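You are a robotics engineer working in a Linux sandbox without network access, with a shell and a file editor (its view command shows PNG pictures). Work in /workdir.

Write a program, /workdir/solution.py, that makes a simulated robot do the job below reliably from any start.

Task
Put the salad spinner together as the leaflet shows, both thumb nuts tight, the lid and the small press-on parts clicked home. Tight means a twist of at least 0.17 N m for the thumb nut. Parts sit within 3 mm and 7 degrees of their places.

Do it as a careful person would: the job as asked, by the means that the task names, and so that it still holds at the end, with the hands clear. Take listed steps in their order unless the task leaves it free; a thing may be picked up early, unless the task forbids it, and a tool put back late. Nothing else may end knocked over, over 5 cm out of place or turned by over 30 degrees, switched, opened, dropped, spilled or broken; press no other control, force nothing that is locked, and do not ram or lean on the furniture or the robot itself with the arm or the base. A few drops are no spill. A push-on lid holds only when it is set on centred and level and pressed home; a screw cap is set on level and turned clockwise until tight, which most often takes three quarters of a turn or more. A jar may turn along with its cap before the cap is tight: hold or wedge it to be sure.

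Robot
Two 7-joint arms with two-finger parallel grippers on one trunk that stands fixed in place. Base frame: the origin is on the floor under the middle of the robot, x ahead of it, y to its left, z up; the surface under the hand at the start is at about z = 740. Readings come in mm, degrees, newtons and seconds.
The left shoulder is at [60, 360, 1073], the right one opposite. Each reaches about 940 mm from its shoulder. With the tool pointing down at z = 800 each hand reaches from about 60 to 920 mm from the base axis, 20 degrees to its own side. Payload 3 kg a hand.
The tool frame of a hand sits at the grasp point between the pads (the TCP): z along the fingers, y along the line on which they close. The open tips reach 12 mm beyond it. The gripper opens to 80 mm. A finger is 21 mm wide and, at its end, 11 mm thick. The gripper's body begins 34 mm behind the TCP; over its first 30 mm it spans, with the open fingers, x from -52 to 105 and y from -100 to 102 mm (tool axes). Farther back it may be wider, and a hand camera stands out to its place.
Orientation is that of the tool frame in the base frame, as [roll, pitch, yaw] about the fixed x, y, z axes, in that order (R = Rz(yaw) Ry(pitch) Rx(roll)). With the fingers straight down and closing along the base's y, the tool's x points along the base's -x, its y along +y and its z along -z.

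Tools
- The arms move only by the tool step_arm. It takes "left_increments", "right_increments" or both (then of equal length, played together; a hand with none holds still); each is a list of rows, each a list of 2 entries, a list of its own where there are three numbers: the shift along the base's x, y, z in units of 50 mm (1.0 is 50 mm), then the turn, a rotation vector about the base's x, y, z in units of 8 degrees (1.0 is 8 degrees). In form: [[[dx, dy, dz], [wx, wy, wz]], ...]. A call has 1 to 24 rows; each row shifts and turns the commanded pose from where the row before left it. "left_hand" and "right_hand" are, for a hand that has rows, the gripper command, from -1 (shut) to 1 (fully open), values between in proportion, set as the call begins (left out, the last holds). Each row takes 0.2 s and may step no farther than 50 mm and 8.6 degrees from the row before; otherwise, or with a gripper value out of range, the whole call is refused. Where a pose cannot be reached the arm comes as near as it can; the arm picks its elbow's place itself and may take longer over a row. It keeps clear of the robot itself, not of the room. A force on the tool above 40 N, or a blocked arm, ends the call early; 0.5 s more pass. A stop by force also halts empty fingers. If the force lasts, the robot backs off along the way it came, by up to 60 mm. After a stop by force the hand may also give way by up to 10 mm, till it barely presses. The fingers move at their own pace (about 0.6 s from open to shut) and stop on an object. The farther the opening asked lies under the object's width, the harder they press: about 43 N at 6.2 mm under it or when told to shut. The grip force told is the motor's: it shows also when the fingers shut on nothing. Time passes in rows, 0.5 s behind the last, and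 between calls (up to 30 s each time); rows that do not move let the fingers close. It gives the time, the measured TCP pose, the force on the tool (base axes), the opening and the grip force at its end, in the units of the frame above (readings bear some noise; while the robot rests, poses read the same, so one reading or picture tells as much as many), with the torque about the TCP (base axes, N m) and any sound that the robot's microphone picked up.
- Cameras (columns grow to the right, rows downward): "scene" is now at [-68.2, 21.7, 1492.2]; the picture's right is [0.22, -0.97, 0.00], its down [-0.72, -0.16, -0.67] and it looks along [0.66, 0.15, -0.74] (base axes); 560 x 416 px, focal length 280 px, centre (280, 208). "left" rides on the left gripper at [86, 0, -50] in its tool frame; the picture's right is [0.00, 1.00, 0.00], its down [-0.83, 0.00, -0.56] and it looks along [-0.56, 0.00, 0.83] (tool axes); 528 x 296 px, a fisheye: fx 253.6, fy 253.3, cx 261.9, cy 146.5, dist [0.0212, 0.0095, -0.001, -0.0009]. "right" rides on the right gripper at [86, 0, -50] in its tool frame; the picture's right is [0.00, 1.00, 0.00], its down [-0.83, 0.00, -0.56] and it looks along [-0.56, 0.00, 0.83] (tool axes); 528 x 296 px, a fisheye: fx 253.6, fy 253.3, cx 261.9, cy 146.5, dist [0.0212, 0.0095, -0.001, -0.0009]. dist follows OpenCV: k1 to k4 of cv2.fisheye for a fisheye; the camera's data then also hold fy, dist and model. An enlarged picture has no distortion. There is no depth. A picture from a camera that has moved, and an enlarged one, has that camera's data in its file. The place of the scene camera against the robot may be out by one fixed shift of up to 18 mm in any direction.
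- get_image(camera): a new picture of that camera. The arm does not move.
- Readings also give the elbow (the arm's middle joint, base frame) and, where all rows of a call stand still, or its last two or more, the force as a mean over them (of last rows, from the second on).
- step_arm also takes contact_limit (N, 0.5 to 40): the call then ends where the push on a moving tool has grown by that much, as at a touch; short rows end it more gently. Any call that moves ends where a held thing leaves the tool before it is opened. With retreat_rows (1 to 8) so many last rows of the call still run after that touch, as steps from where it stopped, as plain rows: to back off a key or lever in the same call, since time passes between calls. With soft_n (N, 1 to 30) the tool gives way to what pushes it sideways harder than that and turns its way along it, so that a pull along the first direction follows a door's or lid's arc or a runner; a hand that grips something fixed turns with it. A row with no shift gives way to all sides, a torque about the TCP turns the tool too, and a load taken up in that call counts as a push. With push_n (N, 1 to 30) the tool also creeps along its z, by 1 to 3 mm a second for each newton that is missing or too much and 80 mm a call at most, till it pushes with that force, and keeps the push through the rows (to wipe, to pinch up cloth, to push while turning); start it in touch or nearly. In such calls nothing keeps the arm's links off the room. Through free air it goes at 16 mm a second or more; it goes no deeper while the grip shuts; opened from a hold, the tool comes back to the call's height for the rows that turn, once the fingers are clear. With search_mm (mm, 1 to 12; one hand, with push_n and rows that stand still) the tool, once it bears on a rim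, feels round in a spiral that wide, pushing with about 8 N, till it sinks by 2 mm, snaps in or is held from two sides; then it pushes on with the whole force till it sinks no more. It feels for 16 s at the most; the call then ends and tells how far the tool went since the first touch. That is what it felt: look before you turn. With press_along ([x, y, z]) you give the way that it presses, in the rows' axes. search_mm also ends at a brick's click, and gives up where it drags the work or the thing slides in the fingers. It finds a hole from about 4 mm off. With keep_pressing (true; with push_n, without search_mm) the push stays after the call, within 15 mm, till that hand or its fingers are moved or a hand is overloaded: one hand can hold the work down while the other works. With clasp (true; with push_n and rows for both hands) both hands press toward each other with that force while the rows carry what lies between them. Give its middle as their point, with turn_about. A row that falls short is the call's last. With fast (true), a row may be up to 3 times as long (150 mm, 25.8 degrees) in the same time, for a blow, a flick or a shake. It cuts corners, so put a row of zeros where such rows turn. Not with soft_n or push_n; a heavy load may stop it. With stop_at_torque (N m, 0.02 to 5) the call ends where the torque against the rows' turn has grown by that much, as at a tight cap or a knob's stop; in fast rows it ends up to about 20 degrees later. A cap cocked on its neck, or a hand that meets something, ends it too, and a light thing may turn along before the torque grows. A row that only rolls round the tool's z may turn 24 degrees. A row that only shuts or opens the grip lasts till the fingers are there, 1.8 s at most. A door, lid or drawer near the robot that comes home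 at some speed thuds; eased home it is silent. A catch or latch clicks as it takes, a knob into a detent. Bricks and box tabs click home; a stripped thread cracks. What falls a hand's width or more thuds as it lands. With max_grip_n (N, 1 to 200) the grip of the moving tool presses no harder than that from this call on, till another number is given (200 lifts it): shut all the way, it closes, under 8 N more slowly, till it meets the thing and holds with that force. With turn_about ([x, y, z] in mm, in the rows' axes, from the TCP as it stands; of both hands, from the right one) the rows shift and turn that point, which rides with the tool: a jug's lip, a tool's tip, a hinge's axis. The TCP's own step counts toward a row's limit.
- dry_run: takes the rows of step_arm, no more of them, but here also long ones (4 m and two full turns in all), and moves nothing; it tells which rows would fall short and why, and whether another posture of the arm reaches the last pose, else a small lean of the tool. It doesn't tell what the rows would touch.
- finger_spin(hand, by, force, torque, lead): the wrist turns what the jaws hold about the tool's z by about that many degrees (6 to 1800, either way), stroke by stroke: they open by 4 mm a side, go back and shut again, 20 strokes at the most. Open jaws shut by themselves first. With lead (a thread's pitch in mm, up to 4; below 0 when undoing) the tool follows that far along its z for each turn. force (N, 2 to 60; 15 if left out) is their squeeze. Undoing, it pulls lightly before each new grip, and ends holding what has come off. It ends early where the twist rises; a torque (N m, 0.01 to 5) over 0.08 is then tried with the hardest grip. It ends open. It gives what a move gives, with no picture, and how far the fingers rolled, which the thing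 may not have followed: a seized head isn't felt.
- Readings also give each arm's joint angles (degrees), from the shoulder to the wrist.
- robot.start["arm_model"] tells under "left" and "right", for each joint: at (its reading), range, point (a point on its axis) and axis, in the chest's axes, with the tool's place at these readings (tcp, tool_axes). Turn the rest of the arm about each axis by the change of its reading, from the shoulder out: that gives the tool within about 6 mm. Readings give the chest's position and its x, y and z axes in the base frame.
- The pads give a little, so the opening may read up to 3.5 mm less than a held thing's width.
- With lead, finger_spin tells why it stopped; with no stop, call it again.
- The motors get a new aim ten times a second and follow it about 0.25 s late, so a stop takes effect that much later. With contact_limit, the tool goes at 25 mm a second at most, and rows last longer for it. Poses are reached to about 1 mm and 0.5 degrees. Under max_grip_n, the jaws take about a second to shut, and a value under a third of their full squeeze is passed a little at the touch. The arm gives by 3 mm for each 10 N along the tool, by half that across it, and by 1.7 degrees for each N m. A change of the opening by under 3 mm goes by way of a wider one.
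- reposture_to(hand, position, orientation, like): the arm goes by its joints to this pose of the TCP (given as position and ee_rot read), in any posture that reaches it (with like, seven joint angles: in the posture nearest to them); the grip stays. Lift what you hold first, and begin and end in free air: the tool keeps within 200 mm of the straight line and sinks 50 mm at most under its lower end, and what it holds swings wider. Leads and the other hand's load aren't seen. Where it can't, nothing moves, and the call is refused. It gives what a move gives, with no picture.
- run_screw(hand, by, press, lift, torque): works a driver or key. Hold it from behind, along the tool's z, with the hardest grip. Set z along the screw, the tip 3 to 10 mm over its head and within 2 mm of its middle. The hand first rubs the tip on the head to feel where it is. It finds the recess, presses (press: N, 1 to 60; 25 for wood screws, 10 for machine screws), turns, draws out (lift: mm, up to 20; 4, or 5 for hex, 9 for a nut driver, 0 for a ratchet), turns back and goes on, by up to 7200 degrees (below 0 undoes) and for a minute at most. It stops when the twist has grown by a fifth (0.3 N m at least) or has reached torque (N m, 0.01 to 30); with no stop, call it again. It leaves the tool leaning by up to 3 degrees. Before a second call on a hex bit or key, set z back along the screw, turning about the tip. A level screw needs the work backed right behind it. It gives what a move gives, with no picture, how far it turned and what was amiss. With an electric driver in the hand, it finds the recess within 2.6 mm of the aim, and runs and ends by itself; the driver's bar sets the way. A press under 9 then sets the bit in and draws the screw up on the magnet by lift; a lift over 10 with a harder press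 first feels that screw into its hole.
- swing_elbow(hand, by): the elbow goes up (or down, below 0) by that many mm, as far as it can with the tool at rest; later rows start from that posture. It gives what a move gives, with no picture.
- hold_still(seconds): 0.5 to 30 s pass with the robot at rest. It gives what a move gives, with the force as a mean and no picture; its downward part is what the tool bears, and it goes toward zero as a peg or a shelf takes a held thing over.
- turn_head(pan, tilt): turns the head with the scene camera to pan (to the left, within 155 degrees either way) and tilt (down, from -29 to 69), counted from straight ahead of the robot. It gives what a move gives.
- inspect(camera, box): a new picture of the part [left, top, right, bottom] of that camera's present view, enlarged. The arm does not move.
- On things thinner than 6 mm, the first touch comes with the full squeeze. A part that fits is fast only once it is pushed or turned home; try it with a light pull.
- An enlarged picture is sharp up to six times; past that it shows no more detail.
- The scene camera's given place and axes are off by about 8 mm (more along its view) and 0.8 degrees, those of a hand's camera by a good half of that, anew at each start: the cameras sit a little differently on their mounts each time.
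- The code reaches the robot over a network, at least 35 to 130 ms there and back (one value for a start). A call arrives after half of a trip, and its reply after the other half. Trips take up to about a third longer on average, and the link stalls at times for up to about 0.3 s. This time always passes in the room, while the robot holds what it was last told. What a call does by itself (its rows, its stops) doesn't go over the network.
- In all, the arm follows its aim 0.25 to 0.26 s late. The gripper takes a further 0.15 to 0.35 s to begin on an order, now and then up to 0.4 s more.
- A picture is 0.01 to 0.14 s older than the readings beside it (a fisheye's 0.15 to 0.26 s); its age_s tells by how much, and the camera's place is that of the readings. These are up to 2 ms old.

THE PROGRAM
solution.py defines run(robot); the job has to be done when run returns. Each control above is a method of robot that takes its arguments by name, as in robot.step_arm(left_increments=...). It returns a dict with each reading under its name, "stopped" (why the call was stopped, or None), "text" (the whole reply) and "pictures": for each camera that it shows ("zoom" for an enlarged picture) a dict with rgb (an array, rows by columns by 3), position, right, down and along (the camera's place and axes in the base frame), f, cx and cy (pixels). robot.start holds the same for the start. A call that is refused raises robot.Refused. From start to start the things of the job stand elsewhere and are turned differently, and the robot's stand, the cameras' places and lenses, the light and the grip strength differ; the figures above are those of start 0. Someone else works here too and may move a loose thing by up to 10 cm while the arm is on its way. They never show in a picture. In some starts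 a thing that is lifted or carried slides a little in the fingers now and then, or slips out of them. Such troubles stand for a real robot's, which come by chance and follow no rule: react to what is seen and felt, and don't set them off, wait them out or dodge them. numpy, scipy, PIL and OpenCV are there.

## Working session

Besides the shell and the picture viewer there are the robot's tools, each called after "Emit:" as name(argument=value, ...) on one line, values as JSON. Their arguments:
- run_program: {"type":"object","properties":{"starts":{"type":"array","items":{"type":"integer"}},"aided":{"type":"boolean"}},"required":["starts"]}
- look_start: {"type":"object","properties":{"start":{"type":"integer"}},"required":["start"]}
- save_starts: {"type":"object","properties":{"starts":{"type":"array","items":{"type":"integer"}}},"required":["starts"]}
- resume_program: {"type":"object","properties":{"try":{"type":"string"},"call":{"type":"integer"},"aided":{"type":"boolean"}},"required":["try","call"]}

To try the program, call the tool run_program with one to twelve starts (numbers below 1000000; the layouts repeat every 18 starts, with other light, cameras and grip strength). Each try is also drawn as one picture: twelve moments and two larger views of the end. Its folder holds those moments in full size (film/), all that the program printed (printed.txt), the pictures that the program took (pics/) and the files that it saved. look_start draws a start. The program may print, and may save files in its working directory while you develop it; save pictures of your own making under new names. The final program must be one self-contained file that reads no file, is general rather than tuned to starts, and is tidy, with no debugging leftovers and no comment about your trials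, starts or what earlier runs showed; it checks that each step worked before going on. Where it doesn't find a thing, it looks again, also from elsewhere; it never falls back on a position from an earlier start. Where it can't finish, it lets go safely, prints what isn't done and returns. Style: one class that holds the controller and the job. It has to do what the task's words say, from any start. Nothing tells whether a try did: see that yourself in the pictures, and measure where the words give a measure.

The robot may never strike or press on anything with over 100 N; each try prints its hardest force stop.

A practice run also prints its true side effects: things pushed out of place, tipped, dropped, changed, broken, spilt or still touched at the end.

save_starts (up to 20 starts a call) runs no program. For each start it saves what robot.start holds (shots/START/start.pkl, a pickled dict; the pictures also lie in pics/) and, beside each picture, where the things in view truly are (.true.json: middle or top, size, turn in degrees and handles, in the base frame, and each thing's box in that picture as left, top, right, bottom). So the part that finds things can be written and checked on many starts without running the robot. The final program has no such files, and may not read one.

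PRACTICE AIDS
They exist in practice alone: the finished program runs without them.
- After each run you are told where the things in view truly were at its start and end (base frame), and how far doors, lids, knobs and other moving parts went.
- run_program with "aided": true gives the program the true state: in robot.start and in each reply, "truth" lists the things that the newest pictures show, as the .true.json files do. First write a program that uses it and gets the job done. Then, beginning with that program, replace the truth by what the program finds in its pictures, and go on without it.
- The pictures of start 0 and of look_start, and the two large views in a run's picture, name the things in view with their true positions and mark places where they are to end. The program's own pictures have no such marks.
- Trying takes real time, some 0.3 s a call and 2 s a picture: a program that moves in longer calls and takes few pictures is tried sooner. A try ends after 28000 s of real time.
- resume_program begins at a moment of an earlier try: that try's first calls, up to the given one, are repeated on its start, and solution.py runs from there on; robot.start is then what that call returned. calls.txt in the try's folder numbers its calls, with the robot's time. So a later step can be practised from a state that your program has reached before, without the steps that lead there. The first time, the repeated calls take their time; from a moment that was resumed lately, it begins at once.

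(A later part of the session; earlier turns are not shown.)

View /workdir/v/end.png

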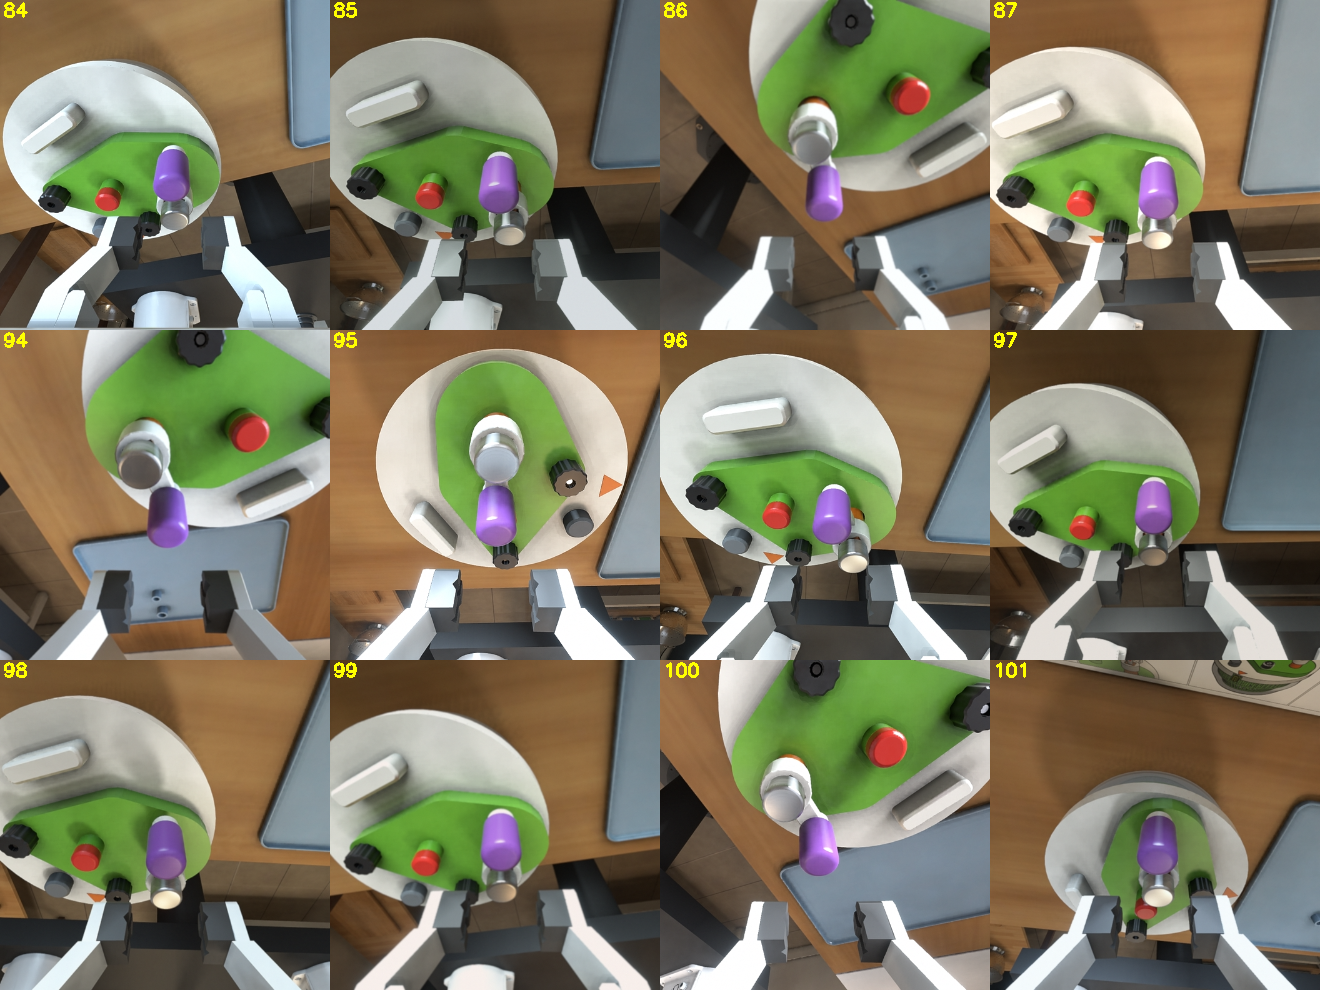

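```bash
cd /workdir && cmp solution.py solution_051.py && echo same && wc -l solution.py && python -c "import ast;ast.parse(open('solution.py').read())" && grep -n -i -E "start ?[0-9]|trial|debug|open\(|truth|runs/" solution.py | head -20; ls runs | tail -15
```

```text
same
1782 solution.py
050_start78
050_start80
050_start83
051_start100
051_start101
051_start84
051_start85
051_start86
051_start87
051_start94
051_start95
051_start96
051_start97
051_start98
051_start99
```

```bash
cd /workdir && sed -n 1,520p solution.py
```

```text
"""Puts a salad spinner together with a two-armed robot.

Every thing is found by fitting its shape to the edges in pictures of the hand cameras.
Each step is checked by sight, touch or sound, and is repeated after a new look where it did not work.
"""
from contextlib import suppress
from functools import cache, reduce
from itertools import product
from time import process_time
from types import SimpleNamespace as Record

import cv2
import numpy as np
from scipy import ndimage
from scipy.optimize import linear_sum_assignment
from scipy.spatial import ConvexHull
from scipy.spatial.distance import cdist
from scipy.spatial.transform import Rotation

UP = np.array([0.0, 0.0, 1.0])


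# ---------------------------------------------------------------- poses (4 x 4, mm and degrees)

def pose(xyz=(0, 0, 0), yaw=0.0, pitch=0.0, roll=0.0):
    angles = np.radians([yaw, pitch, roll])
    (a, b, c), (p, q, r) = np.cos(angles).tolist(), np.sin(angles).tolist()
    return np.array([[a * b, a * q * r - p * c, a * q * c + p * r, xyz[0]],
                     [p * b, p * q * r + a * c, p * q * c - a * r, xyz[1]],
                     [-q, b * r, b * c, xyz[2]], [0, 0, 0, 1.0]])


def twist(six):
    """The pose of a shift and a rotation vector."""
    T = pose(six[:3])
    T[:3, :3] = Rotation.from_rotvec(six[3:], degrees=True).as_matrix()
    return T


def between(A, B):
    """The shift and the rotation vector, in base axes, that lead from pose A to pose B."""
    turn = Rotation.from_matrix(B[:3, :3] @ A[:3, :3].T).as_rotvec(degrees=True)
    return np.r_[B[:3, 3] - A[:3, 3], turn]


def stepped(T, six):
    """T shifted, and turned about its own origin, in base axes."""
    out = T.copy()
    out[:3, :3] = twist(six)[:3, :3] @ T[:3, :3]
    out[:3, 3] += six[:3]
    return out


def raised(T, by):
    return pose((0, 0, by)) @ T


def carry(T, points):
    return np.asarray(points, float) @ T[:3, :3].T + T[:3, 3]


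def inv(T):
    return np.linalg.inv(T)


def norm(v):
    return np.sqrt(np.einsum('...i,...i', v, v))


def bearing(v):
    return np.degrees(np.arctan2(v[1], v[0]))


def yaw_of(T):
    return bearing(T[:3, 0])


def lean_of(T):
    return np.degrees(np.arccos(np.clip(T[2, 2], -1, 1)))


def wrap(angle, period=360.0):
    return (angle + period / 2) % period - period / 2


def polar(radius, angle, z=0.0):
    return np.array([radius * np.cos(np.radians(angle)), radius * np.sin(np.radians(angle)), z])


# ---------------------------------------------------------------- shapes

def circle(radius, z=0.0, at=(0, 0), n=32):
    a = np.arange(n) * 2 * np.pi / n
    return np.c_[at[0] + radius * np.cos(a), at[1] + radius * np.sin(a), np.full(n, float(z))]


def slab(length, width, z):
    return np.array([[1, -1, 0], [1, 1, 0], [-1, 1, 0], [-1, -1, 0]]) * [length / 2, width / 2, 0] + z * UP


def lathe(profile, at=(0, 0), n=32):
    return [circle(r, z, at, n) for r, z in profile]


def hull(discs, z):
    """The outline round some discs (x, y, radius)."""
    points = np.vstack([circle(r, z, (x, y), 48) for x, y, r in discs])
    return points[ConvexHull(points[:, :2]).vertices]


def teeth(count, root, tip, thickness, z, phase=0.0):
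    flank = [(root, -thickness / 2), ((root + tip) / 2, -thickness / 2), (tip, -thickness / 8)]
    tooth = np.array([(x, y, z) for x, y in flank + [(x, -y) for x, y in flank[::-1]]])
    return np.vstack([carry(pose(yaw=phase + 360 * k / count), tooth) for k in range(count)])


def shape(solids, marks=()):
    """A mesh from solids (stacks of anticlockwise rings, from the foot up) and outlines drawn on them."""
    points, faces = [], []
    for rings in solids:
        n, first = len(rings[0]), len(points)
        points += [*np.vstack(rings), rings[0].mean(0), rings[-1].mean(0)]
        foot, top, last = len(points) - 2, len(points) - 1, first + (len(rings) - 1) * n
        for i in range(n):
            j = (i + 1) % n
            faces += [(foot, first + j, first + i), (top, last + i, last + j)]
            for a in range(first, last, n):
                faces += [(a + i, a + j, a + n + j), (a + i, a + n + j, a + n + i)]
    owner = {(f[k], f[(k + 1) % 3]): i for i, f in enumerate(faces) for k in range(3)}
    edges = [e for e in owner if e[0] < e[1]]
    sides = np.array([(owner[a, b], owner[b, a]) for a, b in edges])
    drawn = []
    for ring in marks:
        drawn += [(len(points) + i, len(points) + (i + 1) % len(ring)) for i in range(len(ring))]
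        points += list(ring)
    points, faces = np.array(points), np.array(faces)
    normals = np.cross(*(points[faces[:, k]] - points[faces[:, 0]] for k in (1, 2)))
    normals /= norm(normals)[:, None] + 1e-12
    sharp = np.sum(normals[sides[:, 0]] * normals[sides[:, 1]], 1) < 0.45
    return Record(points=points, faces=faces, normals=normals, edges=np.array(edges), sides=sides,
                  sharp=sharp, drawn=np.array(drawn, int).reshape(-1, 2))


def facing(mesh, eye):
    return np.sum(mesh.normals * (eye - mesh.points[mesh.faces[:, 0]]), 1) > 1e-6


def hidden(mesh, eye, points):
    """Which of the points the mesh hides from the eye (all in the mesh's frame)."""
    corners = mesh.points[mesh.faces[facing(mesh, eye)]] - eye
    if not len(corners) or not len(points):
        return np.zeros(len(points), bool)
    shares = np.linalg.inv(corners.transpose(2, 0, 1).swapaxes(0, 1)).astype(np.float32)
    rays = (points - eye).T.astype(np.float32)
    a, b, c = (shares[:, k] @ rays for k in range(3))
    return ((a > 0) & (b > 0) & (c > 0) & (a + b + c > 1.004)).any(0)


def contour(mesh, eye, count, wanted=lambda points: np.ones(len(points), bool)):
    """Evenly spread points, with their tangents, on the wanted edges that the eye sees of the mesh."""
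    front = facing(mesh, eye)[mesh.sides]
    edges = np.vstack([mesh.edges[(front[:, 0] != front[:, 1]) | (front.all(1) & mesh.sharp)], mesh.drawn])
    start, run = mesh.points[edges[:, 0]], np.diff(mesh.points[edges], axis=1)[:, 0]
    sight = (start - eye) / norm(start - eye)[:, None]
    lengths = norm(np.cross(run, sight)) + 1e-9
    ends = np.cumsum(lengths)
    spots = (np.arange(8 * count) + 0.5) * ends[-1] / (8 * count)
    k = np.searchsorted(ends, spots)
    share = 1 - (ends[k] - spots) / lengths[k]
    points = start[k] + share[:, None] * run[k]
    seen = np.flatnonzero(wanted(points))
    seen = seen[::max(1, round(len(seen) / count))]
    seen = seen[~hidden(mesh, eye, points[seen])]
    return Record(points=points[seen], tangents=(run[k] / norm(run[k])[:, None])[seen],
                  edges=edges[k][seen], share=share[seen])


# ---------------------------------------------------------------- pictures

def view_of(picture, correction, blinds=()):
    """A picture with its camera's corrected pose and the blinds (mesh, pose) that stand in it."""
    given = np.eye(4)
    axes = np.c_[picture['right'], picture['down'], picture['along']]
    given[:3, :3], given[:3, 3] = Rotation.from_matrix(axes).as_matrix(), picture['position']
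    rgb = np.asarray(picture['rgb'])
    return Record(rgb=rgb, tone=cv2.GaussianBlur(np.log(rgb.astype(np.float32) + 20), (0, 0), 0.8),
                  given=given, pose=given @ correction, blinds=list(blinds), dist=picture.get('dist'),
                  f=np.array([picture['f'], picture.get('fy', picture['f'])]),
                  centre=np.array([picture['cx'], picture['cy']]) - 0.5)


def pixels(view, local):
    """The pixels of points given in the camera's frame."""
    if view.dist is None:
        return view.centre + view.f * local[..., :2] / np.maximum(local[..., 2:], 1e-3)
    off = norm(local[..., :2]) + 1e-9
    angle = np.arctan2(off, local[..., 2])
    angle = angle * (1 + sum(k * np.minimum(angle, 1.4) ** (2 * i + 2) for i, k in enumerate(view.dist)))
    return view.centre + view.f * local[..., :2] * (angle / off)[..., None]


def project(view, points):
    return pixels(view, carry(inv(view.pose), points))


def on_level(view, pixel, z):
    """Where the ray through a pixel of an enlarged picture meets the level z."""
    flat = (np.asarray(pixel, float) - view.centre) / view.f
    ray = np.concatenate([flat, np.ones_like(flat[..., :1])], -1) @ view.pose[:3, :3].T
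    return view.pose[:3, 3] + ray * ((z - view.pose[2, 3]) / ray[..., 2:])


def sample(image, at):
    return cv2.remap(image, at.astype(np.float32), None, cv2.INTER_LINEAR, borderMode=cv2.BORDER_REPLICATE)


def within(view, at, margin=3):
    return np.all((at >= margin) & (at <= np.array(view.rgb.shape[1::-1]) - 1 - margin), -1)


def traced(view, T, line):
    """The pixels and the picture's normals of a contour of a thing at pose T."""
    at = project(view, carry(T, line.points))
    along = project(view, carry(T, line.points + 0.05 * line.tangents)) - at
    along /= norm(along)[:, None] + 1e-12
    return at, along[:, ::-1] * [1, -1]


def edges_near(view, at, normals, reach):
    """For each pixel: how far along its normal the likeliest edge lies, and how clear it is (0 to 1)."""
    steps = np.arange(-reach - 2, reach + 2.1, 0.5)
    line = at[:, None] + steps[:, None] * normals[:, None]
    aside = normals[:, None, ::-1] * [1, -1]
    tone = sum(sample(view.tone, line + s * aside) for s in (-1.5, 0, 1.5)) / 3
    slope = norm(tone[:, 2:] - tone[:, :-2])
    before, here, after = slope[:, :-2], slope[:, 1:-1], slope[:, 2:]
    peaks = np.where((here >= before) & (here > after), here, 0)
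    clear = peaks ** 2 / (peaks ** 2 + 0.04 ** 2)
    best = np.argmax(clear * peaks ** 0.3 * np.exp(-0.7 * (steps[2:-2] / reach) ** 2), 1)
    b, h, a = (v[np.arange(len(at)), best] for v in (before, here, after))
    fraction = np.clip(0.5 * (b - a) / np.minimum(b - 2 * h + a, -1e-9), -0.5, 0.5)
    return steps[2:-2][best] + 0.5 * fraction, clear[np.arange(len(at)), best]


# ---------------------------------------------------------------- fitting shapes to pictures

def visible(view, mesh, T, blinds, count):
    """The contour of a thing at pose T, without what is out of the picture or behind a blind."""
    eye = view.pose[:3, 3]
    line = contour(mesh, carry(inv(T), eye), count, lambda points: within(view, project(view, carry(T, points))))
    world, keep = carry(T, line.points), np.ones(len(line.points), bool)
    for blind, B in [*view.blinds, *blinds]:
        keep[keep] = ~hidden(blind, carry(inv(B), eye), carry(inv(B), world[keep]))
    return Record(points=line.points[keep], tangents=line.tangents[keep])


def fit(views, mesh, T, spread, blinds=(), reaches=(9, 5, 3, 2), count=400, mount_spread=None):
    """Move a thing's pose until its contours lie on the pictures' edges.

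    spread tells how far each coordinate of the pose (shift and turn, in base axes) may be off.
    With mount_spread the camera's correction is found too. The score is the share of the contour
    that lies on an edge.
    """
    spread = np.r_[spread, mount_spread if mount_spread is not None else np.zeros(6)]
    free = np.flatnonzero(spread)
    stiffness = 1 / spread[free] ** 2
    x, score, seen = np.zeros(12), 0.0, 0
    for reach in reaches:
        here, marks = stepped(T, x[:6]), []
        for view in views:
            moved = Record(**{**vars(view), 'pose': view.pose @ twist(x[6:])})
            line = visible(moved, mesh, here, blinds, count)
            if len(line.points):
                at, normals = traced(moved, here, line)
                off, clear = edges_near(moved, at, normals, reach)
                marks.append((view, line.points, at + off[:, None] * normals, normals, clear))
        seen = sum(len(m[1]) for m in marks)
        if seen < 20:
            return Record(pose=T, mount=np.eye(4), score=0.0, seen=seen)

        def misses(y):
            thing, mount = stepped(T, y[:6]), twist(y[6:])
            return np.concatenate([np.sum((pixels(v, carry(inv(v.pose @ mount) @ thing, p)) - goal) * n, 1)
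                                   for v, p, goal, n, _ in marks])

        clear, miss = np.concatenate([m[4] for m in marks]), misses(x)
        slopes = np.stack([(misses(x + 1e-3 * np.eye(12)[k]) - miss) / 1e-3 for k in free], 1)
        step = np.zeros(len(free))
        for width in (1, 1, 0.6, 0.4, 0.3, 0.25, 0.25, 0.25):
            weight = 0.2 * clear / (1 + ((miss + slopes @ step) / (width * reach + 0.3)) ** 2) ** 2
            step = np.linalg.solve(slopes.T @ (slopes * weight[:, None]) + np.diag(stiffness),
                                   -slopes.T @ (weight * miss) - stiffness * x[free])
        x[free] += step
        score = float(np.mean(clear * np.exp(-((miss + slopes @ step) / 1.3) ** 2)))
    return Record(pose=stepped(T, x[:6]), mount=twist(x[6:]), score=score, seen=seen)


def edge_directions(view):
    """For each pixel on an edge, twice the edge's direction as a vector."""
    gx, gy = (cv2.Sobel(view.tone, cv2.CV_32F, *d) / 8 for d in ((1, 0), (0, 1)))
    field = np.dstack([np.sum(gx * gx - gy * gy, 2), np.sum(2 * gx * gy, 2)])
    return field / (norm(field)[..., None] + 0.04 ** 2)


def locate(view, mesh, guesses, radius, spread, blinds=(), axes=((1, 0, 0), (0, 1, 0)), keep=3, count=400):
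    """The best fit of a thing that lies within radius (mm, along two axes) of one of the guessed poses."""
    scale = view.f[0] / norm(guesses[0][:3, 3] - view.pose[:3, 3])
    step = max(radius / 14, 2 / scale)
    if not hasattr(view, 'directions'):
        view.directions = edge_directions(view)
    field = cv2.GaussianBlur(view.directions, (0, 0), 0.6 * step * scale)
    span = np.arange(-radius, radius + step / 2, step)
    shifts = np.array([(a, b) for a in span for b in span if np.hypot(a, b) <= radius + step]) @ np.array(axes)
    ranked = []
    for T in guesses:
        line = visible(view, mesh, T, blinds, count // 2)
        if len(line.points) < 15:
            continue
        nx, ny = traced(view, T, line)[1].T
        at = project(view, carry(T, line.points) + shifts[:, None])
        match = np.sum(sample(field, at) * np.c_[nx * nx - ny * ny, 2 * nx * ny], 2) * within(view, at)
        match = match.mean(1)
        for _ in range(1 + keep // len(guesses)):
            k = np.argmax(match)
            ranked.append((match[k], pose(shifts[k]) @ T))
            match[norm(shifts - shifts[k]) < 2.5 * step] = -1
    ranked.sort(key=lambda r: -r[0])
    first = max(5, min(16, int(1.2 * step * scale) + 2))
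    fits = [fit([view], mesh, T, spread, blinds, (first, 6, 4, 2), count) for _, T in ranked[:keep]]
    return max(fits, key=lambda f: f.score, default=Record(pose=guesses[0], score=0.0, seen=0))


# ---------------------------------------------------------------- the kit (mm; each part's origin is under its axis)

AXLE, IDLER_PIN, DRAIN, STUDS = (58.0, 0.0), (18.1, 20.7), (-35.0, -66.0), ((-52.0, 0.0), (24.0, -46.0))
LID_TOP, COVER_TOP, CRANK_ARM, KEY_AT = 17.5, 16.5, 36.0, (0, -97.7, 0)
TABLE, TRAY_HALF, TRAY_FLOOR, HOLDERS = 740.0, np.array([130, 170]), 4.0, ((30, -60, 9.5), (90, -60, 11.5))
HANDLE = pose((-30, 60, LID_TOP), 24)
COVER_DISCS = [(*AXLE, 38), (*IDLER_PIN, 24), (*STUDS[0], 14), (*STUDS[1], 14)]


def rounded(radius, foot, top, fillet):
    return [(radius, foot), (radius, top - fillet), (radius - 0.3 * fillet, top - 0.3 * fillet), (radius - fillet, top)]


def plug(stem, stem_top, head, top):
    return shape([lathe([(stem - 1.55, 0), (stem, 2.1), (stem, stem_top), (head, stem_top), (head, top - 1.7),
                         (head - 1.7, top)])])


def gear(count, root, tip, extras=(), marks=()):
    return shape([[teeth(count, root, tip, 2.8, z) for z in (0, 9)], lathe([(root + 0.1, 0), (root + 0.1, 10)], n=48),
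                  *extras], marks)


def square_shaft(side, foot, shoulder, tip, top):
    return [slab(s, s, z) for s, z in ((side, foot), (side, shoulder), (tip, top))]


def bowl_key():
    return [slab(width, 7.7, z) + KEY_AT for width, z in ((15.5, 74), (15.5, 94), (8, 100))]


def bowl_shape(floor=True):
    pivot = [lathe([(10, 7.8), (10, 8.3)]), lathe(rounded(4, 8.3, 18, 1.5))]
    return shape([bowl_key(), *pivot * floor], [circle(94, 99.5, n=96), *[circle(59.6, 1.5, n=64)] * floor])


def basket_shape():
    column = [(12, 45), (12, 79.5), (9.5, 82.3), (6.2, 82.3), (6.2, 93), (4.7, 94), (4.7, 101.3), (2.6, 104.3)]
    return shape([lathe(column)], [circle(80.8, 72.2, n=96), circle(84, 72.2, n=96)])


def lid_shape():
    z = LID_TOP
    solids = [lathe([(100.1, 0), (100.1, z)], n=96), lathe(rounded(4, z, z + 58, 1.5), AXLE, 20),
              lathe(rounded(3, z, z + 11, 1.2), IDLER_PIN, 16),
              [carry(HANDLE, hull([(x, y, r) for x in (-21.5, 21.5) for y in (-3, 3)], h))
               for r, h in ((4, 0), (4, 18), (2, 20))]]
    solids += [lathe([(6, z), (6, z + 14), *rounded(3, z + 14, z + 27, 1)], at, 16) for at in STUDS]
    arrow = np.array([(0, -99, z + 0.2), (11, -82.1, z + 0.2), (-11, -82.1, z + 0.2)])
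    return shape(solids, [circle(6.6, z), circle(7.7, z, DRAIN), arrow])


def cover_shape():
    z = COVER_TOP
    return shape([[hull(COVER_DISCS, 0), hull(COVER_DISCS, z)], lathe([(10, z), (10, z + 11), (7.1, z + 11), (7.1, z + 1)])],
                 [circle(11.7, z, AXLE)] + [circle(3.6, z, at) for at in STUDS])


def crank_shape():
    end = (CRANK_ARM, 0)
    return shape([lathe([(14, 0), (14, 15.8)]), [slab(22, 14, z) + [20, 0, 0] for z in (0, 7.8)],
                  lathe([(9, 0), (9, 9)], end), lathe(rounded(4, 9, 26.5, 1.3), end, 20)], [slab(15.7, 15.7, 15.8)])


def tray_outline(z):
    corners = [(a * (TRAY_HALF[0] - 18), b * (TRAY_HALF[1] - 18), 18) for a in (-1, 1) for b in (-1, 1)]
    return hull(corners, z)


def tray_shape():
    return shape([lathe([(r, TRAY_FLOOR), (r, 18), (r - 3.8, 18), (r - 3.8, 6)], (x, y)) for x, y, r in HOLDERS],
                 [tray_outline(10.5)])


def tray_discs():
    a, b = TRAY_HALF - 3.5
    rim = [(side * a, y, 3.5, 11) for side in (-1, 1) for y in np.linspace(14 - b, b - 14, 52)]
    rim += [(x, side * b, 3.5, 11) for side in (-1, 1) for x in np.linspace(14 - a, a - 14, 39)]
    rim += [(i * (a - 14.5 + x), k * (b - 14.5 + y), 3.5, 11) for i in (-1, 1) for k in (-1, 1)
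            for x, y, _ in circle(14.5, n=16)[1:4]]
    return rim + [(*holder, 18) for holder in HOLDERS]


def kind(mesh, period, discs, tint=None, ring=(7, 16, 15), rests=(), grip=(0, 0, 0), width=0, headings=range(0, 360, 15)):
    """What the program knows of a kind of part.

    period: the turn after which it looks the same (0: round); discs: (x, y, radius, top) that cover it;
    tint: its brightness and hue against the table's, and how far the brightness varies;
    ring: the least and greatest radius and the height of a round outline on it;
    rests: the tilts at which it can lie; grip, width, headings: where and how the tool holds it.
    """
    return Record(mesh=mesh, period=period, discs=np.array(discs, float), tint=tint, ring=ring, rests=rests,
                  grip=np.array(grip, float), width=width, headings=headings, height=mesh.points[:, 2].max(),
                  radius=norm(mesh.points[:, :2]).max())


WOOD = np.array([4.55, 0.32, 0.42])
WOOD_TINT, TRAY_TINT, MARK_TINT = (0, 0, 0, 0.6), (0.3, -0.45, -0.53, 0.45), (0.15, 0.34, 0.35, 0.45)
MARKS = {'bowl': (98, 92), 'lid': (88, LID_TOP)}
KINDS = {
    'tray': kind(tray_shape(), 360, tray_discs(), TRAY_TINT, (0, 0, TRAY_FLOOR)),
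    'bowl': kind(bowl_shape(), 360, [(0, 0, 64 + 0.3 * z, z) for z in range(10, 101, 10)] + [(0, -95, 9, 100)],
                 ring=(91, 97, 100)),
    'basket': kind(basket_shape(), 0, [(0, 0, 84, 73), (0, 0, 12, 105)], (0.0, -0.67, 0.4, 0.5), (79, 87, 72),
                   grip=(0, 0, 78), width=24),
    'lid': kind(lid_shape(), 360, [(0, 0, 100, LID_TOP), (*AXLE, 4, 76), (*IDLER_PIN, 3, 29)]
                + [(*at, 6, 45) for at in STUDS] + [(*carry(HANDLE, (x, 0, 0))[:2], 8, 38) for x in range(-18, 19, 9)],
                (0.72, -0.27, -0.38, 0.3), (96, 104, LID_TOP), grip=carry(HANDLE, (0, 0, 14.5)), width=14, headings=(24, 204)),
    'cover': kind(cover_shape(), 360, [(*d, COVER_TOP) for d in COVER_DISCS] + [(0, 0, 10, 28)]
                  + [(x, y, r, COVER_TOP) for x, y, r in ((-26, -1, 21), (-4, -4, 30), (25, -15, 36))],
                  (-0.08, -0.72, 0.48, 0.35), (0, 0, COVER_TOP), grip=(0, 0, COVER_TOP + 14), width=20),
    'large gear': kind(gear(24, 27, 32.3, [lathe([(11, 10), (11, 32.2)]), square_shaft(14.8, 32.2, 46, 11, 48.4)]),
                       90, [(0, 0, 32.5, 10), (0, 0, 11, 48.5)], (-0.09, 0.34, 0.3, 0.3), (25, 34, 10),
                       grip=(0, 0, 32), width=22),
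    'crank': kind(crank_shape(), 360, [(0, 0, 14, 16), (16, 0, 7, 8), (24, 0, 7, 8), (CRANK_ARM, 0, 9, 9), (CRANK_ARM, 0, 4, 27)],
                  (0.65, -0.29, -0.38, 0.35), grip=(0, 0, 15.5), width=28),
    'idler gear': kind(gear(12, 11.85, 17.2, marks=[circle(3.25, 10)]), 30, [(0, 0, 17.3, 10)], (-0.05, -0.64, -0.93, 0.35),
                       grip=(0, 0, 15), width=34, headings=range(0, 360, 30)),
    'small gear': kind(gear(10, 9.3, 14.75, marks=[slab(9, 9, 10)]), 180, [(0, 0, 14.8, 10)], (0.2, -0.11, 0.7, 0.35),
                       grip=(0, 0, 15), width=29, headings=range(18, 360, 36)),
    'bush': kind(shape([lathe(rounded(8, 0, 15.6, 2))], [circle(4.4)]), 0, [(0, 0, 8, 16)], (0.65, -0.27, -0.28, 0.3),
                 rests=(90,), grip=(0, 0, 16), width=16),
    'nut 1': kind(shape([lathe([(10.8, 0), (10.8, 13), (10.1, 14)])], [circle(3.3), circle(3.3, 14)]), 0, [(0, 0, 11, 14)],
                (-0.54, -0.23, -0.34, 0.3), rests=(90,), grip=(0, 0, 15.5), width=22),
    'stopper': kind(plug(7.1, 9.8, 12, 22), 0, [(0, 0, 12, 22)], (0.0, -0.32, -0.4, 0.25),
                    rests=(60, 90, 180), grip=(0, 0, 24), width=24),
    'button': kind(plug(5.5, 13.4, 10, 22.4), 0, [(0, 0, 10, 23)], (-0.11, 0.8, -0.27, 0.35),
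                   rests=(74, 90, 180), grip=(0, 0, 26), width=20),
    'grip': kind(shape([lathe(rounded(11, 0, 30, 3))], [circle(4.2)]), 0, [(0, 0, 11, 30)], (0.18, 0.1, -0.98, 0.35),
                 rests=(90, 180), grip=(0, 0, 22), width=22),
    'cap': kind(shape([lathe(rounded(10.2, 0, 12.8, 0.8))], [circle(4.2)]), 0, [(0, 0, 10, 13)], (0.35, -0.26, -0.34, 0.5),
                rests=(90,), grip=(0, 0, 15.5), width=20),
}
KINDS['nut 2'] = KINDS['nut 1']
DETAILS = {'bowl': (bowl_shape(floor=False), range(-12, 13, 3)),
           'basket': (shape([square_shaft(7.8, 95.9, 101.3, 4.4, 104.3)]), range(-45, 45, 6)),
           'large gear': (shape([square_shaft(14.8, 32.2, 46, 11, 48.4)]), range(-45, 45, 6))}
LEAFLET = kind(shape([[slab(193, 420, 0), slab(2, 420, 265)]]), 180, [], (0.35, -0.23, -0.3, 0.45), (0, 0, 0))


def seat(host, at, entry, short=0.0, clicks=False):
    """Where a part belongs on its host, how far above that they first meet, and how far short of it lowering ends."""
    return Record(host=host, at=np.array(at, float), entry=entry, short=short, clicks=clicks)


SEATS = {
    'bush': seat('bowl', (0, 0, 8.3), 35, short=37),
    'basket': seat('bowl', (0, 0, 9.6), 16),
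    'lid': seat('bowl', (0, 0, 87.4), 28, short=2, clicks=True),
    'small gear': seat('basket', (0, 0, 87.4 + LID_TOP - 9.6), 9),
    'idler gear': seat('lid', (*IDLER_PIN, LID_TOP), 11, short=7),
    'large gear': seat('lid', (*AXLE, LID_TOP), 58),
    'cover': seat('lid', (0, 0, LID_TOP), 58),
    'nut 1': seat('lid', (*STUDS[0], LID_TOP + COVER_TOP), 11, short=6.5),
    'nut 2': seat('lid', (*STUDS[1], LID_TOP + COVER_TOP), 11, short=6.5),
    'button': seat('cover', (0, 0, COVER_TOP - 1.9), 13, clicks=True),
    'stopper': seat('lid', (*DRAIN, LID_TOP - 9), 9, clicks=True),
    'crank': seat('large gear', (0, 0, 32.2), 26),
    'cap': seat('lid', (*AXLE, LID_TOP + 49.5), 10, clicks=True),
    'grip': seat('crank', (CRANK_ARM, 0, 8), 18, clicks=True),
}
NUTS, PRESS_ONS, ON_SQUARES = ('nut 1', 'nut 2'), ('button', 'stopper', 'cap', 'grip'), ('small gear', 'crank')
LOOK_ALIKES = ('bush', 'cap', 'stopper', *NUTS)
STROKE, SWING, TWISTS = 270, 44, (0.3, 0.25, 0.23, 0.21, 0.21)
TEETH = {'small gear': 10, 'idler gear': 12, 'large gear': 24}


def discs_of(name, T):
    """The upright discs (x, y, radius, top) that cover a part at a pose."""
    part = KINDS[name]
    if lean_of(T) > 20:
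        points = carry(T, part.mesh.points)
        return np.array([[*points.mean(0)[:2], norm((points - points.mean(0))[:, :2]).max(), points[:, 2].max()]])
    return np.c_[carry(T, part.discs[:, :3] * [1, 1, 0])[:, :2], part.discs[:, 2], T[2, 3] + part.discs[:, 3]]


def meshing_yaw(driver, A, name, at):
    """A yaw at which the teeth of a gear at a point fall between those of the driver at pose A."""
    toward = bearing(at - A[:3, 3])
    return toward + 180 + ((toward - yaw_of(A)) * TEETH[driver] - 180) / TEETH[name]


# ---------------------------------------------------------------- the robot's hands (tool frame)

SHOULDERS = {'left': np.array([60, 360, 1073.0]), 'right': np.array([60, -360, 1073.0])}
WRIST_MIDDLE = {'left': 135, 'right': 225}
LOOKOUTS = {'right': [(510, -90), (760, -90), (760, -330), (510, -330)],
            'left': [(510, 150), (760, 150), (760, 390), (510, 390), (510, 620), (760, 620)]}
```

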